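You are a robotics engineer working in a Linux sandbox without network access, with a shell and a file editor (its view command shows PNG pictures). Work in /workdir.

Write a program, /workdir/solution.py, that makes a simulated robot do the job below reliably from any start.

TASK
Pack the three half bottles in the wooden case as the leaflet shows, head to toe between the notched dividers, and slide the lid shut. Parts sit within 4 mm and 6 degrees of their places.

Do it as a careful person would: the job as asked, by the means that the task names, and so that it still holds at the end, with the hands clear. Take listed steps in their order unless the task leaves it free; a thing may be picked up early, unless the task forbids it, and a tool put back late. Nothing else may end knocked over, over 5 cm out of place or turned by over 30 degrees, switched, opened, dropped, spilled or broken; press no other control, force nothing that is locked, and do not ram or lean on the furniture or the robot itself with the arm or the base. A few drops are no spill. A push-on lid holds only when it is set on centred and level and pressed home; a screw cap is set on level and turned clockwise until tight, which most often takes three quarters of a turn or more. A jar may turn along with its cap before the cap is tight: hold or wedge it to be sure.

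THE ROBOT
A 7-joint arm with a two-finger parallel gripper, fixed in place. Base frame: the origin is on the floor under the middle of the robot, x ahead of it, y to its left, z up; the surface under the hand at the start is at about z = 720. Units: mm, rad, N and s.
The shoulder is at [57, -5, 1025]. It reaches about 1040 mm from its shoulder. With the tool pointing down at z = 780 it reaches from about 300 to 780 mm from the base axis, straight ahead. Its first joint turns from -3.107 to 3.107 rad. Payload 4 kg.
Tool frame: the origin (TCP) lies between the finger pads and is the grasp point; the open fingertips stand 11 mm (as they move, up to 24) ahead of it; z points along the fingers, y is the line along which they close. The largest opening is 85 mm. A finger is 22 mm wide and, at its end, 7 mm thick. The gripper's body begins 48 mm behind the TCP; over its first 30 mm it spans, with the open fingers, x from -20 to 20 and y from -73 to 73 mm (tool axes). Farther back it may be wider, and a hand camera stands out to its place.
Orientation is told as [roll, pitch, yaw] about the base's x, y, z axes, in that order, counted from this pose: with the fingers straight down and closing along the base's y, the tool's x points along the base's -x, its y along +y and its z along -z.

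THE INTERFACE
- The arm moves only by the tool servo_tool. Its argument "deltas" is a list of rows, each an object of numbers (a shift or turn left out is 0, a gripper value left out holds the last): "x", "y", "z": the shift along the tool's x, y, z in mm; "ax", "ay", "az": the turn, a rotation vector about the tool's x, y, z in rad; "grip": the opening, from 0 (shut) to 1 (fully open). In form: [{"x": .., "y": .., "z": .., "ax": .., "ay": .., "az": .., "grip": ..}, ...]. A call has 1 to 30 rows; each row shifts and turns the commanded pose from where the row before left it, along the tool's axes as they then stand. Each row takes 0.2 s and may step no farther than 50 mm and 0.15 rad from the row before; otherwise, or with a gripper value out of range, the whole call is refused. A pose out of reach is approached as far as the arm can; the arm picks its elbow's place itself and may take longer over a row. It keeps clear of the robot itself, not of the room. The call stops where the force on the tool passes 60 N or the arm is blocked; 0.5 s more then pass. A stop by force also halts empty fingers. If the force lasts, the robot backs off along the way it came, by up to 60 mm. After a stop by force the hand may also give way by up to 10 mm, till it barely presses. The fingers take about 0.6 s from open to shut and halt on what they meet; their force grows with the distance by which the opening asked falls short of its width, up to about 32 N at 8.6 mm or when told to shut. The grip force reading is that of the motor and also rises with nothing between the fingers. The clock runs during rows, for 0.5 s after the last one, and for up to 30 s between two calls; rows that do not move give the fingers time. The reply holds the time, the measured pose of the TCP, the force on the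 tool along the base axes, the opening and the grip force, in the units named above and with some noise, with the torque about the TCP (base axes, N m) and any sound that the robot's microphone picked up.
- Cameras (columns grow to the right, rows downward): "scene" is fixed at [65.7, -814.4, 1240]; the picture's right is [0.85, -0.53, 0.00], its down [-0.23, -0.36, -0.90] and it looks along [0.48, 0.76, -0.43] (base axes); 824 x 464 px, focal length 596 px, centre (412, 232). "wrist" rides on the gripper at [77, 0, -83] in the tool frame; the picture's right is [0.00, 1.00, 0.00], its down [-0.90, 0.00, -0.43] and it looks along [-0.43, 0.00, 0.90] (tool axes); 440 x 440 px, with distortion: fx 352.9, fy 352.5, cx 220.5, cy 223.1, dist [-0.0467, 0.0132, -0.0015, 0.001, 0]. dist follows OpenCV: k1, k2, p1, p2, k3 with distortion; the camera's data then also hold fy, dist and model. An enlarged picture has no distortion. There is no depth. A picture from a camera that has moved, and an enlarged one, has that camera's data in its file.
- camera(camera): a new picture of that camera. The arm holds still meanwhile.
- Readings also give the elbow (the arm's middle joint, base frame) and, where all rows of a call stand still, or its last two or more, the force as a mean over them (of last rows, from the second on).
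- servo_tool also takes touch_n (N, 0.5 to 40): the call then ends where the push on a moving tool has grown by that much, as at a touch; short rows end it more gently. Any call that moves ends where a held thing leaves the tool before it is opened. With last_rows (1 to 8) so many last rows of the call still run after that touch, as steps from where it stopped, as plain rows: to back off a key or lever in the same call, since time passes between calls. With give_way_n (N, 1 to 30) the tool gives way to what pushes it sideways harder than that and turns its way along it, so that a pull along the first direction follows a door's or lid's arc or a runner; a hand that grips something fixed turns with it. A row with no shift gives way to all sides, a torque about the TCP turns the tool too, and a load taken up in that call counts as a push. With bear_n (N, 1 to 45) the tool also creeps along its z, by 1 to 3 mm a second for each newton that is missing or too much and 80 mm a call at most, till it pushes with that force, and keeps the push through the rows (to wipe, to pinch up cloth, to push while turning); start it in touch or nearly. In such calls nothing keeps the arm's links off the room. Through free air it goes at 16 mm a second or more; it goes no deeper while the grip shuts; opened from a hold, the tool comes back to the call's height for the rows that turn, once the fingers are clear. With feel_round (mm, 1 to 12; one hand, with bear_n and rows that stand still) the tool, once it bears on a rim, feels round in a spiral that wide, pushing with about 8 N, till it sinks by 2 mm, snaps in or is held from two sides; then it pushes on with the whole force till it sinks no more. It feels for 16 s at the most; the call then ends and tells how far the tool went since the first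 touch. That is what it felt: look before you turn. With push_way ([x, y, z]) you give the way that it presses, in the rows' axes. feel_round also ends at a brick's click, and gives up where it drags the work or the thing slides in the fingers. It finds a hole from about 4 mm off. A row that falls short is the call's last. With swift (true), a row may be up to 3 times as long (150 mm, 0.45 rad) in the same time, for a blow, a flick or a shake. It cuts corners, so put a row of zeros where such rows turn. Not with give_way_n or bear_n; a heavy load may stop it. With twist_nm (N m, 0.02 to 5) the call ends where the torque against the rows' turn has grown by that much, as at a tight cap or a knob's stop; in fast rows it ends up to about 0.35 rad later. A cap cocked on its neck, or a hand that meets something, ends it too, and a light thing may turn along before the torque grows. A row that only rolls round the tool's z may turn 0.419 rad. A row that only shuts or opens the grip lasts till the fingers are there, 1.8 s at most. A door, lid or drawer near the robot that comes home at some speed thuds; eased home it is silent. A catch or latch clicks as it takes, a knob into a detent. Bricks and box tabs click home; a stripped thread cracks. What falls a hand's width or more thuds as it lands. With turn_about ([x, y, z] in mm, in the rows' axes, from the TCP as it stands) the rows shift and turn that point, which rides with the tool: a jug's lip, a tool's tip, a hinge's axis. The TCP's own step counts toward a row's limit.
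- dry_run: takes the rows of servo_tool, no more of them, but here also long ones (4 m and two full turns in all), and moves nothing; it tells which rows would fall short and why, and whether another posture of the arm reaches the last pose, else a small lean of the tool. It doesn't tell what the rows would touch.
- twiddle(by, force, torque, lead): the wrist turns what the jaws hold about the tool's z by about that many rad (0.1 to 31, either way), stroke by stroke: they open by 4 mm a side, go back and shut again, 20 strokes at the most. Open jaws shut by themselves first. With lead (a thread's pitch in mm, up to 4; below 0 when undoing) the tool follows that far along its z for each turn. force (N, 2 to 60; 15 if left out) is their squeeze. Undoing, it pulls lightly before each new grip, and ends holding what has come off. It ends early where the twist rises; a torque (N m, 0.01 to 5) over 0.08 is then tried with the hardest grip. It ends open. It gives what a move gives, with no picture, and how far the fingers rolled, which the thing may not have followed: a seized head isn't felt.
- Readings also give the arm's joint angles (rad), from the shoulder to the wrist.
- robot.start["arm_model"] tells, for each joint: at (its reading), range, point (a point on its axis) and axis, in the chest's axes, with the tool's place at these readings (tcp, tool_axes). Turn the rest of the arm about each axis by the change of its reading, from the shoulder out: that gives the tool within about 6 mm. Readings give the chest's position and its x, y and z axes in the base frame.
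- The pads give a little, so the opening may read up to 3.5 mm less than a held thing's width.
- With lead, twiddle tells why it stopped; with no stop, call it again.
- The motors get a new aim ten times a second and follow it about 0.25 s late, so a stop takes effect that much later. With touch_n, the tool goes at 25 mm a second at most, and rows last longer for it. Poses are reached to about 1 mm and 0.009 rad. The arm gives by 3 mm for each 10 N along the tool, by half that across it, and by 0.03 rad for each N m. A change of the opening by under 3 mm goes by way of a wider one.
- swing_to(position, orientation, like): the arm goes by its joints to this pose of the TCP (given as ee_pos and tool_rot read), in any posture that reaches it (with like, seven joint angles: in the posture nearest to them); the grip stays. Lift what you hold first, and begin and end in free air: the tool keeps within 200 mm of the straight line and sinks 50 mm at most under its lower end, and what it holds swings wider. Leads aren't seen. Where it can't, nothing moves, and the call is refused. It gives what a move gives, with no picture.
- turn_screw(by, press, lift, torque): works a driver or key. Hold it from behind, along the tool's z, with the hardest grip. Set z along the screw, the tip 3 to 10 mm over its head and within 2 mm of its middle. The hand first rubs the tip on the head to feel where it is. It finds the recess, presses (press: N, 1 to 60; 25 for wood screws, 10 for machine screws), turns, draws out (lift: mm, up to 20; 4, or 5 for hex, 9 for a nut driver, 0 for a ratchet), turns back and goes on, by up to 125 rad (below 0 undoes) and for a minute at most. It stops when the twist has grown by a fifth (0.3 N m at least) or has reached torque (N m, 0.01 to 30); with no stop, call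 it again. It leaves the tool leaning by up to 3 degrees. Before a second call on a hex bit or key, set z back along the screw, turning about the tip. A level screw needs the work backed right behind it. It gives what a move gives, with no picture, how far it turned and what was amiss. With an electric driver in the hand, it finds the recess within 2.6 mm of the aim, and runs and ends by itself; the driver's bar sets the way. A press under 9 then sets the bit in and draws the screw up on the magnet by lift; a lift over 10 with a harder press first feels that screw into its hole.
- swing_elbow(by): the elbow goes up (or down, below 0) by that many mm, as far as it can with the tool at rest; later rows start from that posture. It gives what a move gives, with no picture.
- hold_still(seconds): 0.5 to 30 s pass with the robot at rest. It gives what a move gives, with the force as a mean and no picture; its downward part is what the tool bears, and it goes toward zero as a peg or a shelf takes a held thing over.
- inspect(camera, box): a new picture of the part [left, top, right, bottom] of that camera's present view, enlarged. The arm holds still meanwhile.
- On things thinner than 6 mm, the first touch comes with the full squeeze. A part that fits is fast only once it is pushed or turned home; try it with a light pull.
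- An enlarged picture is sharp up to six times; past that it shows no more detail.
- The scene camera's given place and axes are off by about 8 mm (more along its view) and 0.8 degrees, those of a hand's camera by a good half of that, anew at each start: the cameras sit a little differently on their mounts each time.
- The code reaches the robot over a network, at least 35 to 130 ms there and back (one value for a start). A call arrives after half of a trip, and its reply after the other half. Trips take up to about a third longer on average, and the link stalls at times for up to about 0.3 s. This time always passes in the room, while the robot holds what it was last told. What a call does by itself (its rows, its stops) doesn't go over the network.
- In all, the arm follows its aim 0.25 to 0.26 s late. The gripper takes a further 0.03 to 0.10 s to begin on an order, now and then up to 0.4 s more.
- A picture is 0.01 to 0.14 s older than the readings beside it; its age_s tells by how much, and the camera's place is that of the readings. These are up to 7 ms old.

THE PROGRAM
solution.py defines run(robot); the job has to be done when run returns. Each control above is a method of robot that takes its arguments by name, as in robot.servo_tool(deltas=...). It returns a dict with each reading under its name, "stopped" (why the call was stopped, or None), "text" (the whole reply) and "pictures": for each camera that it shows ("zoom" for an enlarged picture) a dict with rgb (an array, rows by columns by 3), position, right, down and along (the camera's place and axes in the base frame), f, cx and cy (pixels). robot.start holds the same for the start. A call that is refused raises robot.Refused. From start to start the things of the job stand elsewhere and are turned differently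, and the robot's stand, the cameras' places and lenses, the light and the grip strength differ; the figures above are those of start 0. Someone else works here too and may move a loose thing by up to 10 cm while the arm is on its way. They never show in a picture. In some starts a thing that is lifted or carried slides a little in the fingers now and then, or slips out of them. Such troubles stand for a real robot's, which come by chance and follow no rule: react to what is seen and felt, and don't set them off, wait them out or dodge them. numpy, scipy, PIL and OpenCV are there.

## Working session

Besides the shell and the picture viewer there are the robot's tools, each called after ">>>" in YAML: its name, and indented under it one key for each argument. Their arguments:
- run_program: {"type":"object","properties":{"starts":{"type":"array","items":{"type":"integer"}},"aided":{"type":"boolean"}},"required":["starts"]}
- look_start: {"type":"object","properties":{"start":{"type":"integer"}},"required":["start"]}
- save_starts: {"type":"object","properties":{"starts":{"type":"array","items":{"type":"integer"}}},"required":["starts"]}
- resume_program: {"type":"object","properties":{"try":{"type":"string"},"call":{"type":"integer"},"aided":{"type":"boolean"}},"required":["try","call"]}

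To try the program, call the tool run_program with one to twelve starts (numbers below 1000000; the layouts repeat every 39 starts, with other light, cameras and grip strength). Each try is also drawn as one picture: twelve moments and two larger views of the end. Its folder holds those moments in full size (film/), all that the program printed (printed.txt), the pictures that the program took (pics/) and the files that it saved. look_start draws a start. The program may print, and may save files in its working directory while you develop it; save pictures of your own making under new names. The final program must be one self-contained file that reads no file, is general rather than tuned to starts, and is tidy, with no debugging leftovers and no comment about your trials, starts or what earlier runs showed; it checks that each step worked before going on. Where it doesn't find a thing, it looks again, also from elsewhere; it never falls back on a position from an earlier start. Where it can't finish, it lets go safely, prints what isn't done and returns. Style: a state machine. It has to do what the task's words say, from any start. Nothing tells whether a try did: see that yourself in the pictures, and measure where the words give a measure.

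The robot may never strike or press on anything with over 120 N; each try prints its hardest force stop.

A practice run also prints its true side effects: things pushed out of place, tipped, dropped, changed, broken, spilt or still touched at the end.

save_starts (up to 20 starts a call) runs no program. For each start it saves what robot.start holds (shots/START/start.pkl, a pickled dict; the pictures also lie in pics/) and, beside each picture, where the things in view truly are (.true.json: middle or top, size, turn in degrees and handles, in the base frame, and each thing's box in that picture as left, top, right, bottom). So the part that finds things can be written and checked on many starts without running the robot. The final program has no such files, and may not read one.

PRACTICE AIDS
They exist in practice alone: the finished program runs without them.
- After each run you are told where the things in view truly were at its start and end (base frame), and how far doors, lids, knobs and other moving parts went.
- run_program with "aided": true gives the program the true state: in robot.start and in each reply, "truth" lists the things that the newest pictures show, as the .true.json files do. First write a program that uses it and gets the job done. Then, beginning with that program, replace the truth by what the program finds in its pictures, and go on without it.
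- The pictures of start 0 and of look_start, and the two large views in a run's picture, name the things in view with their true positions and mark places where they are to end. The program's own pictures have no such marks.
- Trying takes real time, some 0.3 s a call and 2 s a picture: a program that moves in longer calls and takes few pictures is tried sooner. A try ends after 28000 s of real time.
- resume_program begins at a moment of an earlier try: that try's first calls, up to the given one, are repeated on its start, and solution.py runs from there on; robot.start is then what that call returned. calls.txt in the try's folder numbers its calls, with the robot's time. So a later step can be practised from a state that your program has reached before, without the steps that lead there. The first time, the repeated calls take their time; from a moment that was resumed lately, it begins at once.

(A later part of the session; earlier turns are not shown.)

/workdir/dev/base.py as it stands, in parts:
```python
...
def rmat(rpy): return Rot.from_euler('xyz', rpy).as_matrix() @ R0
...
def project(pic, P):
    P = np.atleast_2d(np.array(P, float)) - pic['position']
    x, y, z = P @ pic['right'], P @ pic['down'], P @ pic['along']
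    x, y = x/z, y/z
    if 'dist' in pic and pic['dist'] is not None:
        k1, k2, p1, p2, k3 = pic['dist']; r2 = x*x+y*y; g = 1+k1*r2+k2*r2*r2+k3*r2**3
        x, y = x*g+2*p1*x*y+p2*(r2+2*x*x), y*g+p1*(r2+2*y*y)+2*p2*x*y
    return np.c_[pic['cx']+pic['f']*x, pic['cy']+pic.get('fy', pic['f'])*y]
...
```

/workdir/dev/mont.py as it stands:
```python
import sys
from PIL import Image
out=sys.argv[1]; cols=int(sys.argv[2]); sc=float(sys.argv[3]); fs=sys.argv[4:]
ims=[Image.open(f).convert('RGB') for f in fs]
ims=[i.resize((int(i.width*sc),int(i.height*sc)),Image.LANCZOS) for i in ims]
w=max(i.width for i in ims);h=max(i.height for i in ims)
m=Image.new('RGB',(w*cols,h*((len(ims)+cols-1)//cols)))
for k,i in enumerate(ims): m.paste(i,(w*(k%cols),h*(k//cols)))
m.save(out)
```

```bash
cd /workdir/runs/005_start0; grep -v '(440' printed.txt | cut -c1-220
```

```text
go [ 569.    5. 1098.] [0.  0.3 0. ] -> [563.4, 8.4, 1093.6] [0.002, 0.279, -0.004] F [0.3, 0.7, 0.0] T [-0.01, -0.02, 0.01] w 85.0 None t 1.8 []
time: 1.8 | ee_pos: [563.4, 8.4, 1093.6] | tool_rot: [0.002, 0.2 chest axes: [[1.0, 0.0, 0.0], [0.0, 1.0, 0.0], [0.0, 0.0, 1.0]]
   still [563.3, 8.2, 1093.6] [0.0, 0.278, -0.004] [0.0, -1.1, 1.0] [0.03, 0.03, 0.02]
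time: 2.9
ee_pos: [563.3, 8.2, 1093.6]
tool_rot: [0.0, 0.278, -0.004]
wrist_force: [0.0, -1.1, 1.0]
mean force: [0.02, -0.3, 0.16]
torque: [0.03, 0.03, 0.02]
width: 85.0
grip_force: 0.0
joint angles: [-0.188, 0.787, -0.654, 0.67, 0.393, 2.047, 2.908]
elbow: [349.7, -62.1, 1324.0]
chest position: [-0.0, -0.0, 1024.7]
chest axes: [[1.0, 0.0, 0.0], [0.0, 1.0, 0.0], [0.0, 0.0, 1.0]]
go [ 507.    5. 1047.] [0. 0. 0.] -> [508.0, 5.7, 1045.6] [0.0, -0.002, 0.002] F [0.4, 0.4, 0.7] T [0.0, -0.02, 0.0] w 85.0 None t 4.6 []
time: 4.6 | ee_pos: [508.0, 5.7, 1045.6] | tool_rot: [0.0, -0.00 chest axes: [[1.0, 0.0, 0.0], [0.0, 1.0, 0.0], [0.0, 0.0, 1.0]]
   still [508.1, 5.6, 1045.6] [0.002, 0.0, 0.002] [0.1, 0.5, -0.7] [0.0, 0.01, 0.01]
go [ 565.1  -53.  1047. ] [0.   0.   1.57] -> [536.0, -24.1, 1045.7] [0.002, -0.004, 0.784] F [1.1, 0.4, 0.7] T [0.02, -0.01, -0.01] w 85.0 None t 7.9 []
time: 7.9 | ee_pos: [536.0, -24.1, 1045.7] | tool_rot: [0.002, - chest axes: [[1.0, 0.0, 0.0], [0.0, 1.0, 0.0], [0.0, 0.0, 1.0]]
   still [535.8, -23.8, 1046.0] [0.002, -0.002, 0.784] [0.4, -0.4, 0.2] [0.01, -0.01, 0.01]
go [ 565.1   63.  1047. ] [ 0.    0.   -1.57] -> [564.1, 62.6, 1047.5] [0.001, -0.007, -1.571] F [-0.6, 0.0, 0.4] T [-0.02, -0.01, 0.01] w 85.0 None t 13.1 []
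time: 13.1 | ee_pos: [564.1, 62.6, 1047.5] | tool_rot: [0.001, - chest axes: [[1.0, 0.0, 0.0], [0.0, 1.0, 0.0], [0.0, 0.0, 1.0]]
   still [564.2, 62.8, 1047.1] [0.002, -0.005, -1.567] [-0.9, 0.3, 0.4] [-0.04, -0.01, -0.02]
go [ 613.8   -5.9 1047. ] [ 0.  0. -3.] -> [613.8, -5.6, 1047.6] [-0.003, 0.0, -3.005] F [0.3, -0.4, 0.4] T [-0.01, -0.02, 0.01] w 85.0 None t 17.1 []
time: 17.1 | ee_pos: [613.8, -5.6, 1047.6] | tool_rot: [-0.003,  chest axes: [[1.0, 0.0, 0.0], [0.0, 1.0, 0.0], [0.0, 0.0, 1.0]]
   still [613.9, -5.9, 1047.7] [-0.004, 0.0, -3.002] [0.2, 0.1, -0.8] [-0.01, 0.01, 0.0]
go [ 565.1   63.  1047. ] [ 0.    0.   -1.57] -> [564.3, 62.6, 1046.2] [0.0, 0.0, -1.567] F [-0.8, 0.6, -0.1] T [-0.03, -0.01, 0.0] w 85.0 None t 21.0 []
time: 21.0 | ee_pos: [564.3, 62.6, 1046.2] | tool_rot: [0.0, 0.0 chest axes: [[1.0, 0.0, 0.0], [0.0, 1.0, 0.0], [0.0, 0.0, 1.0]]
   still [564.5, 62.1, 1046.4] [0.0, 0.0, -1.571] [0.0, -0.1, 0.3] [0.01, -0.02, 0.03]
go [428.1   5.  993.5] [ 0.  -0.3  0. ] -> [429.1, 5.1, 993.8] [0.0, -0.302, 0.001] F [-0.1, 0.5, 0.3] T [0.01, 0.0, -0.02] w 85.0 None t 25.2 []
time: 25.2 | ee_pos: [429.1, 5.1, 993.8] | tool_rot: [0.0, -0.30 chest axes: [[1.0, 0.0, 0.0], [0.0, 1.0, 0.0], [0.0, 0.0, 1.0]]
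   still [429.4, 5.0, 993.8] [-0.002, -0.299, -0.003] [1.4, -0.6, 0.7] [0.0, -0.02, -0.01]
go [390.4 120.  875. ] [ 0.  -0.6  0. ] -> [394.0, 115.6, 885.0] [-0.005, -0.574, 0.009] F [-0.7, 0.6, -1.2] T [-0.03, 0.0, 0.02] w 85.0 None t 28.8 []
time: 28.8 | ee_pos: [394.0, 115.6, 885.0] | tool_rot: [-0.005,  chest axes: [[1.0, 0.0, 0.0], [0.0, 1.0, 0.0], [0.0, 0.0, 1.0]]
   still [394.2, 115.3, 885.3] [-0.007, -0.574, 0.009] [-0.2, 0.4, 0.7] [-0.02, 0.01, 0.01]
go [580.8  10.  908.4] [ 0.   -0.35  0.  ] -> [577.8, 7.5, 905.3] [0.003, -0.347, -0.002] F [-0.3, 0.6, 0.7] T [0.01, 0.01, -0.03] w 85.0 None t 32.1 []
time: 32.1 | ee_pos: [577.8, 7.5, 905.3] | tool_rot: [0.003, -0. chest axes: [[1.0, -0.0001, 0.0], [0.0001, 1.0, 0.0], [0.0, 0.0, 1.0]]
   still [577.5, 8.2, 905.5] [0.003, -0.351, -0.001] [-0.9, -0.4, 0.8] [0.0, 0.01, -0.03]
go [451.6  77.  872. ] [0.35 0.   1.57] -> [486.2, 58.2, 880.8] [0.204, -0.033, 1.138] F [-0.1, -0.2, -0.9] T [0.02, -0.01, -0.01] w 85.0 None t 36.1 []
time: 36.1 | ee_pos: [486.2, 58.2, 880.8] | tool_rot: [0.204, -0 chest axes: [[1.0, 0.0, 0.0], [0.0, 1.0, 0.0], [0.0, 0.0, 1.0]]
   still [486.5, 58.1, 881.1] [0.202, -0.031, 1.136] [-0.5, 0.7, 0.4] [-0.01, 0.02, 0.02]
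go [504.6 177.  920.7] [-0.3   0.    1.57] -> [495.6, 128.5, 906.2] [-0.093, -0.036, 1.387] F [0.7, 0.9, 0.1] T [0.0, -0.01, -0.02] w 85.0 None t 39.0 []
time: 39.0 | ee_pos: [495.6, 128.5, 906.2] | tool_rot: [-0.093,  chest axes: [[1.0, 0.0001, 0.0], [-0.0001, 1.0, 0.0], [0.0, 0.0, 1.0]]
   still [495.6, 128.5, 906.2] [-0.091, -0.039, 1.388] [-0.4, -0.4, 0.7] [-0.04, 0.01, -0.02]
go [664.6 177.  920.7] [-0.3   0.    1.57] -> [497.0, 128.7, 906.3] [-0.1, -0.035, 1.387] F [0.6, -0.1, -0.3] T [0.01, -0.01, -0.01] w 85.0 None t 41.1 []
time: 41.1 | ee_pos: [497.0, 128.7, 906.3] | tool_rot: [-0.1, -0 chest axes: [[1.0, 0.0, 0.0], [0.0, 1.0, 0.0], [0.0, 0.0, 1.0]]
   still [497.0, 128.6, 906.3] [-0.1, -0.035, 1.387] [0.1, 0.1, 0.0] [0.0, 0.0, 0.01]
go [ 363.2 -300.   853.5] [ 0.  -0.4  0. ] -> [362.2, -300.2, 853.1] [0.007, -0.398, -0.002] F [0.2, 0.5, 0.2] T [0.01, 0.04, 0.01] w 85.0 None t 46.1 []
time: 46.1 | ee_pos: [362.2, -300.2, 853.1] | tool_rot: [0.007,  chest axes: [[1.0, 0.0, 0.0], [0.0, 1.0, 0.0], [0.0, 0.0, 1.0]]
   still [362.2, -300.2, 853.2] [0.009, -0.4, -0.002] [-0.1, -0.6, 0.1] [-0.03, 0.03, -0.02]
go [363.2 300.  853.5] [ 0.  -0.4  0. ] -> [364.0, -86.9, 853.2] [0.004, -0.396, -0.003] F [0.1, -0.6, 0.3] T [0.03, -0.03, 0.0] w 85.0 None t 52.2 []
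time: 52.2 | ee_pos: [364.0, -86.9, 853.2] | tool_rot: [0.004, - chest axes: [[1.0, 0.0, 0.0], [0.0, 1.0, 0.0], [0.0, 0.0, 1.0]]
   still [364.0, -86.9, 853.2] [0.002, -0.396, -0.003] [0.3, -0.1, -0.2] [0.02, 0.02, 0.04]
```

```bash
cd /workdir; python3 -c "
import pickle,numpy as np,glob
for s in range(0,39,2):
    d=pickle.load(open(f'shots/{s}/start.pkl','rb'))
    p=d['pictures']['wrist']
    print(s,d['joint angles'],d['elbow'],np.round(p['position']-d['ee_pos'],1),p['right'],p['fy'],p['cx'],p['cy'],p['dist'][0])
for f in sorted(glob.glob('runs/005_start0/d0*.pkl')+glob.glob('runs/004_start0/case*.pkl')):
    d=pickle.load(open(f,'rb'));p=d['pic']; print(f,d['ee_pos'],d['tool_rot'],{k:v for k,v in p.items() if k!='rgb'})
" | cut -c1-330
cd runs/005_start0; python3 /workdir/dev/mont.py /tmp/a.png 4 1 m0.png m0_0.png m0_1.png m1.png m2.png m2_0.png m2_1.png m2_2.png m3.png m3_0.png m3_1.png c6.png d0.png d0_0.png d0_1.png d0_2.png
```

```text
0 [-0.559, 0.604, -1.162, 1.436, 0.553, 1.457, 2.543] [253.3, -131.3, 1374.5] [-76.5   0.3  83.3] [ 6.0e-04  1.0e+00 -1.5e-03] 352.5 220.5 223.1 -0.0467
2 [-0.407, 0.623, -0.948, 1.393, 0.504, 1.379, 2.597] [276.9, -105.2, 1371.1] [-76.2   0.1  83.6] [-1.e-04  1.e+00 -4.e-04] 352.5 220.5 223.1 -0.0467
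4 [0.223, 0.482, -0.483, 1.237, 0.218, 1.471, 2.461] [250.1, 39.4, 1396.9] [-76.4  -0.4  83.2] [0.0012 1.     0.0013] 352.5 220.5 223.1 -0.0467
6 [0.895, 0.284, 0.03, 1.536, -0.009, 1.321, 2.276] [141.9, 88.9, 1429.3] [-76.4  -0.3  83.5] [ 3.0e-04  1.0e+00 -2.2e-03] 352.5 220.5 223.1 -0.0467
8 [2.068, -0.798, 1.422, 1.653, 0.785, 1.62, 2.48] [209.4, -253.7, 1321.1] [-76.4  -0.3  83.7] [-3.e-04  1.e+00  7.e-04] 352.5 220.5 223.1 -0.0467
10 [0.185, 0.236, 0.492, 1.517, -0.112, 1.419, -2.829] [161.9, 14.5, 1433.2] [-77.2   0.1  83.3] [ 5.e-04  1.e+00 -1.e-03] 352.5 220.5 223.1 -0.0467
12 [-0.265, 0.283, -0.873, 1.698, 0.225, 1.265, 2.485] [167.8, -35.4, 1430.3] [-76.7   0.   83.3] [5.e-04 1.e+00 3.e-04] 352.5 220.5 223.1 -0.0467
14 [-0.407, 0.456, 0.426, 1.143, -0.183, 1.578, -2.347] [230.1, -81.3, 1402.7] [-77.5  -0.5  83.3] [1.e-04 1.e+00 9.e-04] 352.5 220.5 223.1 -0.0467
16 [-0.264, 0.475, -0.841, 1.525, 0.361, 1.304, 2.524] [238.6, -56.1, 1400.5] [-77.2  -0.3  83.1] [1.1e-03 1.0e+00 2.0e-04] 352.5 220.5 223.1 -0.0467
18 [0.087, 0.504, 0.698, 1.414, -0.326, 1.339, -2.519] [268.2, 11.1, 1391.5] [-76.4   0.3  83.3] [1.7e-03 1.0e+00 3.0e-04] 352.5 220.5 223.1 -0.0467
20 [0.412, 0.293, -0.328, 1.613, 0.098, 1.253, 2.382] [171.8, 41.9, 1428.9] [-76.2   0.1  83.5] [9.e-04 1.e+00 4.e-04] 352.5 220.5 223.1 -0.0467
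22 [0.471, 0.3, -0.269, 1.648, 0.084, 1.204, 2.382] [172.6, 49.1, 1429.2] [-76.3   0.4  83.1] [5.e-04 1.e+00 7.e-04] 352.5 220.5 223.1 -0.0467
24 [-0.159, 0.504, 0.545, 1.44, -0.265, 1.271, -2.414] [261.3, -40.2, 1390.8] [-76.7  -0.4  83.4] [5.e-04 1.e+00 1.e-04] 352.5 220.5 223.1 -0.0467
26 [-0.644, 0.532, -1.11, 1.396, 0.473, 1.497, 2.7] [222.9, -131.8, 1391.3] [-76.7   0.5  83.2] [-2.e-04  1.e+00  1.e-03] 352.5 220.5 223.1 -0.0467
28 [0.471, 0.44, 0.84, 1.602, -0.34, 1.251, -2.712] [228.7, 78.5, 1402.0] [-76.7   0.1  83.2] [-8.e-04  1.e+00 -2.e-04] 352.5 220.5 223.1 -0.0467
30 [-0.005, 0.232, 0.471, 1.47, -0.105, 1.464, -2.663] [158.9, -8.0, 1431.7] [-76.4   0.3  83.4] [-0.0012  1.     -0.0024] 352.5 220.5 223.1 -0.0467
32 [-0.602, 0.431, -1.122, 1.567, 0.393, 1.391, 2.587] [195.6, -103.8, 1411.0] [-77.2   0.5  83.2] [1.8e-03 1.0e+00 9.0e-04] 352.5 220.5 223.1 -0.0467
34 [-0.634, 0.159, 0.143, 1.545, -0.023, 1.44, -2.365] [112.7, -45.6, 1437.6] [-76.7   0.7  83.4] [ 8.e-04  1.e+00 -6.e-04] 352.5 220.5 223.1 -0.0467
36 [-0.08, 0.447, -0.737, 1.447, 0.302, 1.363, 2.473] [237.0, -23.1, 1406.6] [-77.5  -0.1  83.8] [-3.0e-04  1.0e+00 -1.4e-03] 352.5 220.5 223.1 -0.0467
38 [0.866, 0.314, 0.014, 1.374, -0.005, 1.456, 2.29] [147.5, 95.8, 1424.8] [-76.3  -0.4  83.3] [ 0.0011  1.     -0.001 ] 352.5 220.5 223.1 -0.0467
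runs/004_start0/case.pkl [574.9, 9.4, 1095.1] [0.002, 0.267, 0.004] {'position': array([ 523.5,    9.8, 1195.8]), 'right': array([-3.1e-03,  1.0e+00,  6.0e-04]), 'down': array([0.9843, 0.0028, 0.1765]), 'along': array([ 0.1765,  0.0011, -0.9843]), 'f': 352.9, 'cx': 220.5, 'cy': 223.1, 'fy': 352.5, 'dist': array([-0.0467,  0.0132
runs/004_start0/case2.pkl [494.8, 5.1, 966.3] [-0.004, 0.002, 0.0] {'position': array([ 418.6,    5.5, 1049.9]), 'right': array([ 1.e-04,  1.e+00, -4.e-03]), 'down': array([0.9034, 0.0016, 0.4288]), 'along': array([ 0.4288, -0.0036, -0.9034]), 'f': 352.9, 'cx': 220.5, 'cy': 223.1, 'fy': 352.5, 'dist': array([-0.0467,  0.0132, -0
runs/004_start0/case2_z.pkl [494.8, 5.1, 966.3] [-0.004, 0.002, 0.0] {'position': array([ 418.6,    5.4, 1049.8]), 'right': array([ 2.0e-04,  1.0e+00, -3.7e-03]), 'down': array([0.9037, 0.0014, 0.4282]), 'along': array([ 0.4282, -0.0034, -0.9037]), 'f': 341.8, 'cx': 221.0, 'cy': 222.0, 'age_s': 0.028}
runs/004_start0/case_z.pkl [574.9, 9.4, 1095.1] [0.002, 0.267, 0.004] {'position': array([ 523.5,    9.9, 1195.7]), 'right': array([-3.2e-03,  1.0e+00,  2.0e-04]), 'down': array([0.9844, 0.003 , 0.1761]), 'along': array([ 1.761e-01,  8.000e-04, -9.844e-01]), 'f': 341.8, 'cx': 221.0, 'cy': 222.0, 'age_s': 0.04}
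runs/005_start0/d0.pkl [362.2, -300.2, 853.2] [0.009, -0.4, -0.002] {'position': array([ 259.8, -299.9,  899.9]), 'right': array([2.0e-04, 1.0e+00, 6.1e-03]), 'down': array([ 0.6648, -0.0047,  0.747 ]), 'along': array([ 0.747 ,  0.004 , -0.6649]), 'f': 352.9, 'cx': 220.5, 'cy': 223.1, 'fy': 352.5, 'dist': array([-0.0467,  0.0132
runs/005_start0/d0_0.pkl [362.2, -300.2, 853.2] [0.009, -0.4, -0.002] {'position': array([ 259.8, -299.9,  899.9]), 'right': array([1.0e-04, 1.0e+00, 6.1e-03]), 'down': array([ 0.6648, -0.0047,  0.747 ]), 'along': array([ 0.747 ,  0.004 , -0.6649]), 'f': 1288.1, 'cx': 229.3, 'cy': 315.6, 'age_s': 0.046}
runs/005_start0/d0_1.pkl [362.2, -300.2, 853.2] [0.009, -0.4, -0.002] {'position': array([ 259.8, -299.9,  899.9]), 'right': array([1.0e-04, 1.0e+00, 6.2e-03]), 'down': array([ 0.6648, -0.0047,  0.747 ]), 'along': array([ 0.747 ,  0.004 , -0.6648]), 'f': 1259.4, 'cx': -356.2, 'cy': 317.6, 'age_s': 0.029}
runs/005_start0/d0_2.pkl [362.2, -300.2, 853.2] [0.009, -0.4, -0.002] {'position': array([ 259.8, -299.9,  899.9]), 'right': array([1.0e-04, 1.0e+00, 6.2e-03]), 'down': array([ 0.6648, -0.0047,  0.747 ]), 'along': array([ 0.747 ,  0.0041, -0.6649]), 'f': 1278.4, 'cx': -128.6, 'cy': 318.7, 'age_s': 0.019}
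```

View /tmp/a.png

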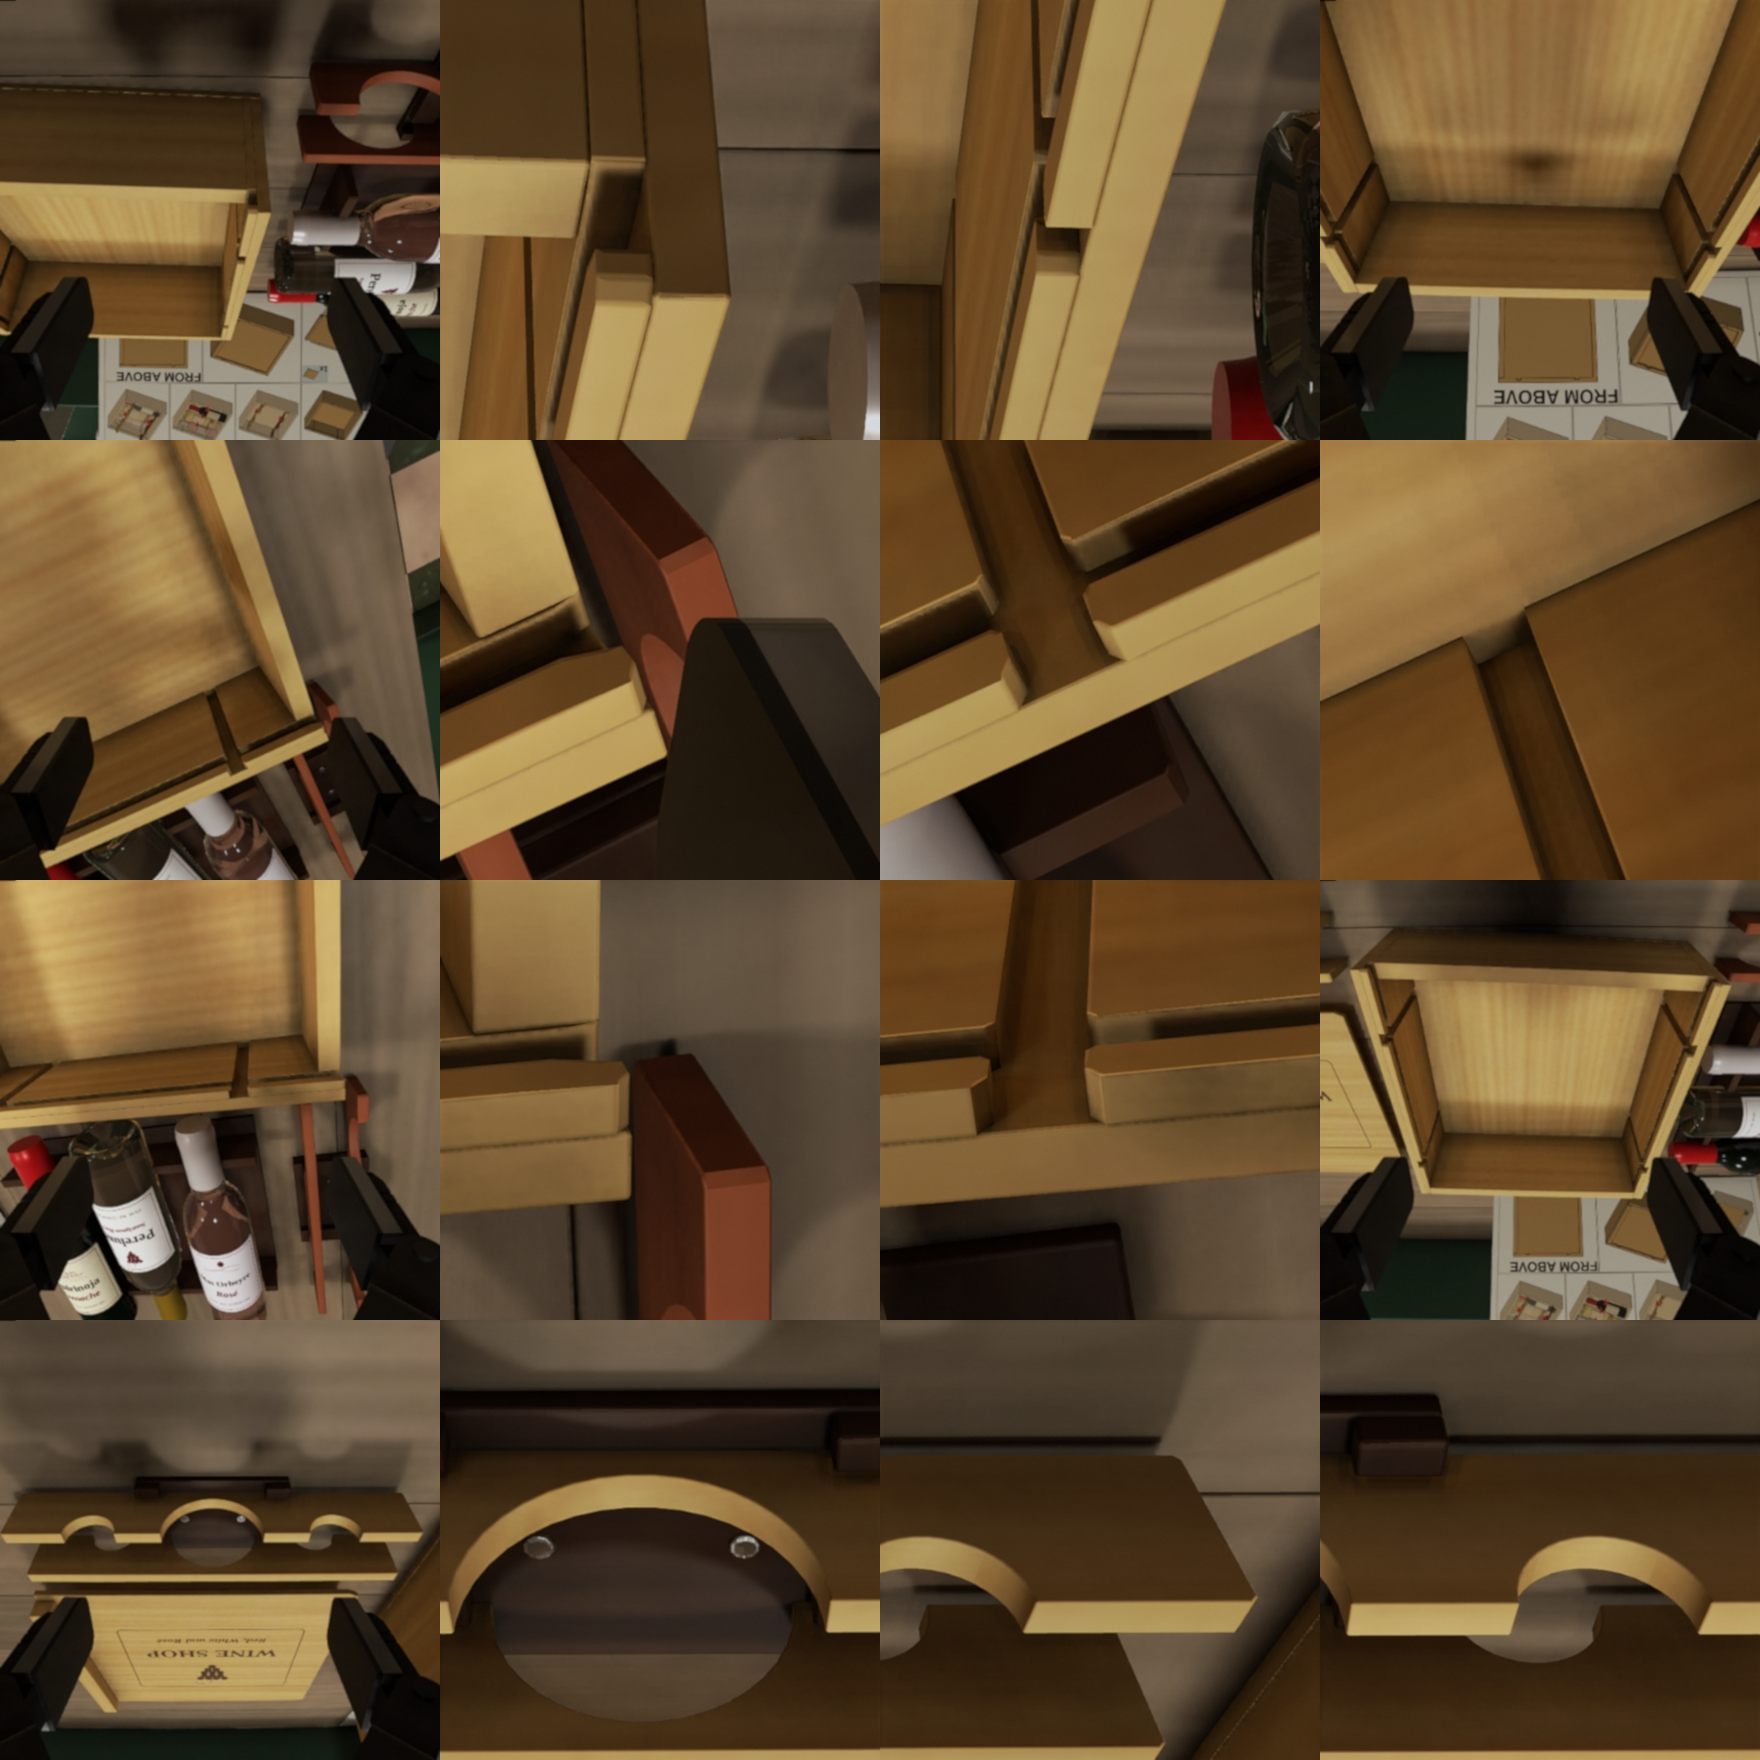

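```bash
cd /workdir; cat > dev/ba.py <<'EOF'
import pickle,glob,sys,numpy as np,cv2
from scipy.optimize import least_squares
sys.path.insert(0,'/workdir/dev')
from base import *
fs=[f for f in sorted(glob.glob('runs/004_start0/*.pkl')+glob.glob('runs/005_start0/*.pkl'))]
D=[(f,pickle.load(open(f,'rb'))) for f in fs]
D=[(f,d) for f,d in D if 'dist' in d['pic']]
# nominal mount
Rs=[];ps=[]
for f,d in D:
    p=d['pic'];Rt=rmat(d['tool_rot']);Rc=np.c_[p['right'],p['down'],p['along']]
    Rs.append(Rt.T@Rc);ps.append(Rt.T@(p['position']-d['ee_pos']))
for s in range(39):
    d=pickle.load(open(f'shots/{s}/start.pkl','rb'));p=d['pictures']['wrist'];Rt=rmat(d['tool_rot']);Rc=np.c_[p['right'],p['down'],p['along']]
    Rs.append(Rt.T@Rc);ps.append(Rt.T@(p['position']-d['ee_pos']))
Rm=Rot.from_matrix(np.array(Rs)).mean();print(Rm.as_matrix().round(5),np.mean(ps,0),np.std(ps,0),(Rm.inv()*Rot.from_matrix(np.array(Rs))).as_rotvec().std(0))
print(np.mean(ps[:len(D)],0),np.mean(ps[len(D):],0))
sift=cv2.SIFT_create(contrastThreshold=0.01)
def und(p,uv):
    K=np.array([[p['f'],0,p['cx']],[0,p['fy'],p['cy']],[0,0,1]])
    return cv2.undistortPoints(np.array(uv,float).reshape(-1,1,2),K,p['dist']).reshape(-1,2)
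F=[]
for f,d in D:
    g=cv2.cvtColor(d['pic']['rgb'],cv2.COLOR_RGB2GRAY)
    m=np.full(g.shape,255,np.uint8);m[270:,:100]=0;m[270:,325:]=0
    k,de=sift.detectAndCompute(g,m);F.append((np.array([x.pt for x in k])-0.25,de))
M=[]
def cam(p,x):
    Rc=np.c_[p['right'],p['down'],p['along']]
    return p['position']+Rc@x[:3],Rc@Rot.from_rotvec(x[3:6]).as_matrix()
for i in range(len(D)):
  for j in range(i):
    if np.linalg.norm(D[i][1]['pic']['position']-D[j][1]['pic']['position'])<30: continue
    ms=cv2.BFMatcher().knnMatch(F[i][1],F[j][1],k=2)
    g=[a for a,b in ms if a.distance<0.7*b.distance]
    if len(g)>5: M.append((i,j,F[i][0][[a.queryIdx for a in g]],F[j][0][[a.trainIdx for a in g]]))
def res(x):
    out=[]
    for i,j,a,b in M:
        pi,Ri=cam(D[i][1]['pic'],x);pj,Rj=cam(D[j][1]['pic'],x)
        o=x[6:8] if len(x)>6 else 0
        da=np.c_[und(D[i][1]['pic'],a+o),np.ones(len(a))]@Ri.T;db=np.c_[und(D[j][1]['pic'],b+o),np.ones(len(b))]@Rj.T
        t=(pj-pi)/np.linalg.norm(pj-pi)
        n1=np.cross(t,da);n2=np.cross(t,db)
        out.append(353*np.sum(n1*db,1)/np.sqrt((n1**2).sum(1)+(n2**2).sum(1)))
    return np.concatenate(out)
x=np.zeros(6)
for sc in (3,1,0.3):
    x=least_squares(res,x,loss='cauchy',f_scale=sc,x_scale=[1,1,1,.003,.003,.003]).x;r=res(x);print(x.round(4),len(r),np.median(abs(r)),(abs(r)<1).mean())
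np.save('dev/mount0.npy',x)
EOF
python3 dev/ba.py
```

```text
[[-3.5000e-04 -9.0271e-01 -4.3025e-01]
 [ 1.0000e+00 -1.4000e-04 -5.0000e-04]
 [ 3.9000e-04 -4.3025e-01  9.0271e-01]] [ 76.62432416   0.19843886 -83.29335162] [0.47654477 0.43972895 0.22767221] [0.00095359 0.00100937 0.00089312]
[ 76.38630408   0.33290433 -83.28226726] [ 76.7585919    0.12258655 -83.29960434]
[ 1.9400e+00  4.5894e+00 -8.9010e+00  8.1000e-03  8.5000e-03 -2.0000e-04] 5118 1.9914147812760605 0.4642438452520516
[ 2.4420e+00  4.3709e+00 -8.6483e+00  7.8000e-03  7.5000e-03 -3.0000e-04] 5118 1.9663043487481051 0.4663931223134037
[ 2.5209e+00  4.3424e+00 -8.6411e+00  7.7000e-03  7.4000e-03 -3.0000e-04] 5118 1.968791487014999 0.46678389996092223
```

```bash
cd /workdir; cat >> dev/ba.py <<'EOF'
r=res(x);print(np.histogram(abs(r),[0,.1,.2,.3,.5,1,2,5,1000])[0])
k=0
for i,j,a,b in M:
    rr=r[k:k+len(a)];k+=len(a)
    if (abs(rr)<1.5).sum()>25: print(D[i][0][-12:],D[j][0][-12:],len(a),(abs(rr)<1.5).sum(),np.median(rr[abs(rr)<1.5]).round(2),rr[abs(rr)<1.5].std().round(2))
for f,d in D:
    p=d['pic'];Rt=rmat(d['tool_rot']);Rc=np.c_[p['right'],p['down'],p['along']]
    Rt2=Rc@Rm.as_matrix().T
    print(f[-12:],(Rt2.T@(p['position']-d['ee_pos'])).round(2),Rot.from_matrix(Rt.T@Rt2).as_rotvec().round(4))
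EOF
python3 dev/ba.py | tail -n +9
```

```text
rt0/leaf.pkl rt0/bott.pkl 50 27 0.12 0.43
t0/leaf2.pkl rt0/leaf.pkl 342 312 -0.05 0.4
art0/nar.pkl art0/lid.pkl 66 57 0.15 0.21
tart0/c1.pkl rt0/case.pkl 83 54 0.11 0.56
tart0/c1.pkl t0/case2.pkl 77 46 -0.07 0.43
tart0/c1.pkl rt0/leaf.pkl 83 62 -0.22 0.21
tart0/c1.pkl t0/leaf2.pkl 64 49 0.13 0.27
tart0/c1.pkl tart0/c0.pkl 73 48 0.02 0.5
tart0/c2.pkl rt0/case.pkl 61 28 0.19 0.47
tart0/c2.pkl tart0/c0.pkl 51 26 -0.07 0.59
tart0/c2.pkl tart0/c1.pkl 42 31 -0.06 0.48
tart0/c6.pkl t0/case2.pkl 36 30 -0.28 0.57
tart0/c6.pkl rt0/leaf.pkl 101 88 -0.24 0.3
tart0/c6.pkl t0/leaf2.pkl 63 49 0.0 0.2
tart0/c6.pkl tart0/c1.pkl 99 84 -0.18 0.4
tart0/m0.pkl rt0/leaf.pkl 152 132 -0.21 0.21
tart0/m0.pkl t0/leaf2.pkl 90 80 -0.02 0.33
tart0/m0.pkl tart0/c1.pkl 34 29 -0.16 0.13
tart0/m0.pkl tart0/c6.pkl 90 76 0.06 0.2
tart0/m1.pkl rt0/leaf.pkl 72 62 -0.22 0.34
tart0/m1.pkl t0/leaf2.pkl 95 83 0.15 0.27
tart0/m1.pkl tart0/c1.pkl 67 61 -0.33 0.21
tart0/m1.pkl tart0/c6.pkl 72 58 -0.07 0.39
tart0/m1.pkl tart0/m0.pkl 39 33 0.35 0.21
rt0/bott.pkl [ 76.28   0.59 -83.34] [ 0.     -0.0017 -0.0008]
rt0/case.pkl [ 76.17   0.68 -83.54] [0.0008 0.0003 0.0004]
t0/case2.pkl [ 76.33   0.12 -83.48] [-0.0004 -0.0004 -0.0002]
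rt0/leaf.pkl [ 75.59   0.22 -83.23] [ 0.0006 -0.003  -0.0002]
t0/leaf2.pkl [ 76.41   0.29 -82.81] [ 0.0018 -0.0014 -0.0011]
art0/lid.pkl [ 76.6    0.49 -83.33] [ 0.0006 -0.0011  0.0009]
art0/nar.pkl [ 76.21   0.38 -83.48] [ 0.0007 -0.0011  0.0001]
rt0/wide.pkl [ 76.24   0.29 -83.9 ] [-0.0004  0.0004  0.0009]
tart0/c0.pkl [ 76.12   0.21 -83.65] [ 0.0016 -0.0006  0.0006]
tart0/c1.pkl [ 76.27   0.29 -83.23] [ 0.0021 -0.0005 -0.0005]
tart0/c2.pkl [ 75.93  -0.17 -83.29] [0.0017 0.0009 0.0002]
tart0/c3.pkl [ 77.14   0.62 -83.32] [-0.0001 -0.0017  0.0006]
tart0/c4.pkl [ 77.63  -0.15 -83.52] [-0.0027 -0.0002  0.0006]
tart0/c5.pkl [ 77.19   1.04 -83.49] [-0.0012 -0.0013 -0.0007]
tart0/c6.pkl [ 76.37   0.62 -83.54] [ 0.0006 -0.0003 -0.0003]
tart0/d0.pkl [ 76.23   0.62 -82.8 ] [0.0022 0.0013 0.0004]
tart0/d1.pkl [ 76.12   0.55 -82.94] [ 0.0006  0.0004 -0.0006]
tart0/m0.pkl [ 76.14   0.54 -82.93] [ 0.0002 -0.0009 -0.0008]
tart0/m1.pkl [ 75.99   0.32 -83.29] [0.0013 0.0002 0.0004]
tart0/m2.pkl [ 7.632e+01  7.000e-02 -8.317e+01] [-0.0005  0.0004 -0.001 ]
tart0/m3.pkl [ 76.39  -0.67 -83.36] [-0.0003  0.0022  0.0011]
tart0/m4.pkl [ 76.22  -0.34 -83.1 ] [-0.0008  0.0012 -0.0001]
```

```bash
cd /workdir; cat > dev/geo.py <<'EOF'
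import pickle,glob,sys,numpy as np,cv2
sys.path.insert(0,'/workdir/dev')
from base import *
x=np.load('/workdir/dev/mount0.npy')
def load(f,x=x):
    p=dict(pickle.load(open(f,'rb'))['pic'])
    Rc=np.c_[p['right'],p['down'],p['along']]
    p['position']=p['position']+Rc@x[:3];Rc=Rc@Rot.from_rotvec(x[3:6]).as_matrix()
    p['right'],p['down'],p['along']=Rc.T
    return p
def ortho(p,o,u,v,ru,rv,res,grid=10):
    a=np.arange(ru[0],ru[1],res);b=np.arange(rv[0],rv[1],res)
    A,B=np.meshgrid(a,b);P=np.array(o,float)+A.reshape(-1,1)*np.array(u)+B.reshape(-1,1)*np.array(v)
    uv=project(p,P).astype(np.float32).reshape(len(b),len(a),2)
    im=cv2.remap(p['rgb'],uv[...,0],uv[...,1],cv2.INTER_CUBIC)[:,:,::-1].copy()
    if grid:
      for t in np.arange(np.ceil(ru[0]/grid)*grid,ru[1],grid):
        k=int(round((t-ru[0])/res));im[::6,min(k,len(a)-1)]=(255,255,0);cv2.putText(im,'%g'%t,(k+2,12),0,0.35,(255,255,255))
      for t in np.arange(np.ceil(rv[0]/grid)*grid,rv[1],grid):
        k=int(round((t-rv[0])/res));im[min(k,len(b)-1),::6]=(255,255,0);cv2.putText(im,'%g'%t,(2,k-2),0,0.35,(255,255,255))
    return im
EOF
python3 - <<'EOF'
import sys;sys.path.insert(0,'/workdir/dev')
from geo import *
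t=np.radians(178);u=[np.cos(t),np.sin(t),0];v=[-np.sin(t),np.cos(t),0]
ims=[ortho(load(f'/workdir/runs/005_start0/{n}.pkl'),[565,5,817.5],u,v,(-160,160),(-160,160),0.4,20) for n in ['c1','c3','c4','c6']]
cv2.imwrite('/tmp/a.png',np.vstack([np.hstack(ims[:2]),np.hstack(ims[2:])]))
EOF
```

```text
(no output)
```

View /tmp/a.png

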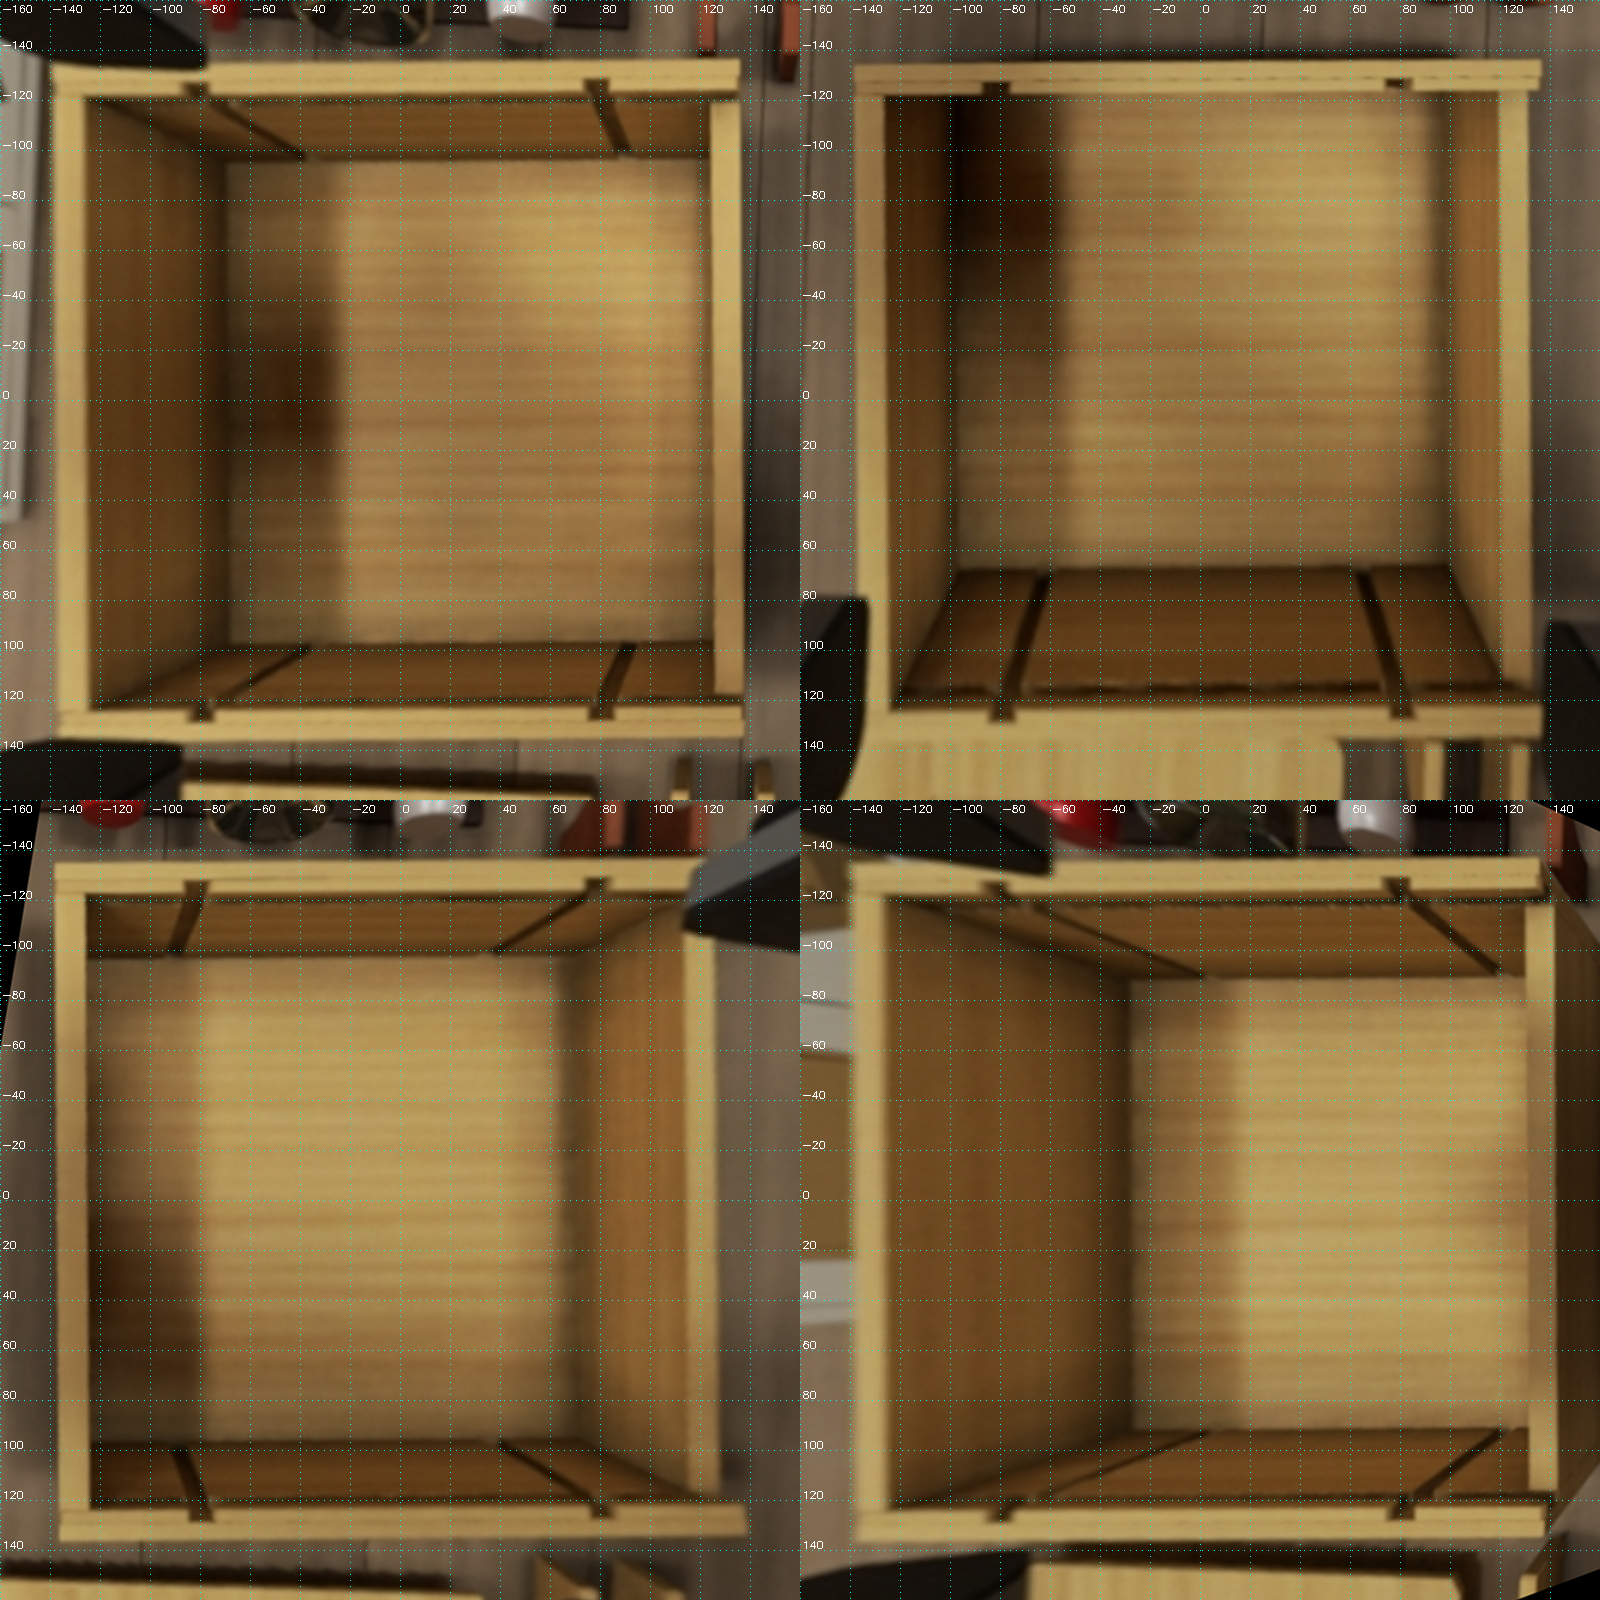

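```bash
cd /workdir; python3 - <<'EOF'
import sys;sys.path.insert(0,'/workdir/dev')
from geo import *
t=np.radians(177.7);u=np.array([np.cos(t),np.sin(t),0]);v=np.array([-np.sin(t),np.cos(t),0]);z=np.array([0,0,1.])
o=np.array([565.3,5.2,0])-123*v
L=lambda n:load(f'/workdir/runs/005_start0/{n}.pkl')
ims=[ortho(L('m2_0'),o,u,-z,(115,145),(-822,-792),0.06,2),ortho(L('m2_1'),o,u,-z,(65,95),(-822,-792),0.06,2),ortho(L('m2_2'),o,u,-z,(65,95),(-745,-715),0.06,2),
 ortho(L('m0_0'),o+123*v+137*u,v,-z,(-140,-110),(-822,-792),0.06,2),
 ortho(L('d0_1'),[406,-300,0],[0,1,0],-z,(75,135),(-775,-715),0.12,5),ortho(L('d0_2'),[406,-300,0],[0,1,0],-z,(20,80),(-775,-715),0.12,5)]
ims=[cv2.resize(i,(500,500)) for i in ims]
cv2.imwrite('/tmp/a.png',np.vstack([np.hstack(ims[:3]),np.hstack(ims[3:])]))
EOF
python3 dev/mont.py /tmp/b.png 8 0.5 $(for i in $(seq 0 31); do echo shots/$i/pics/000_wrist.png; done)
```

```text
(no output)
```

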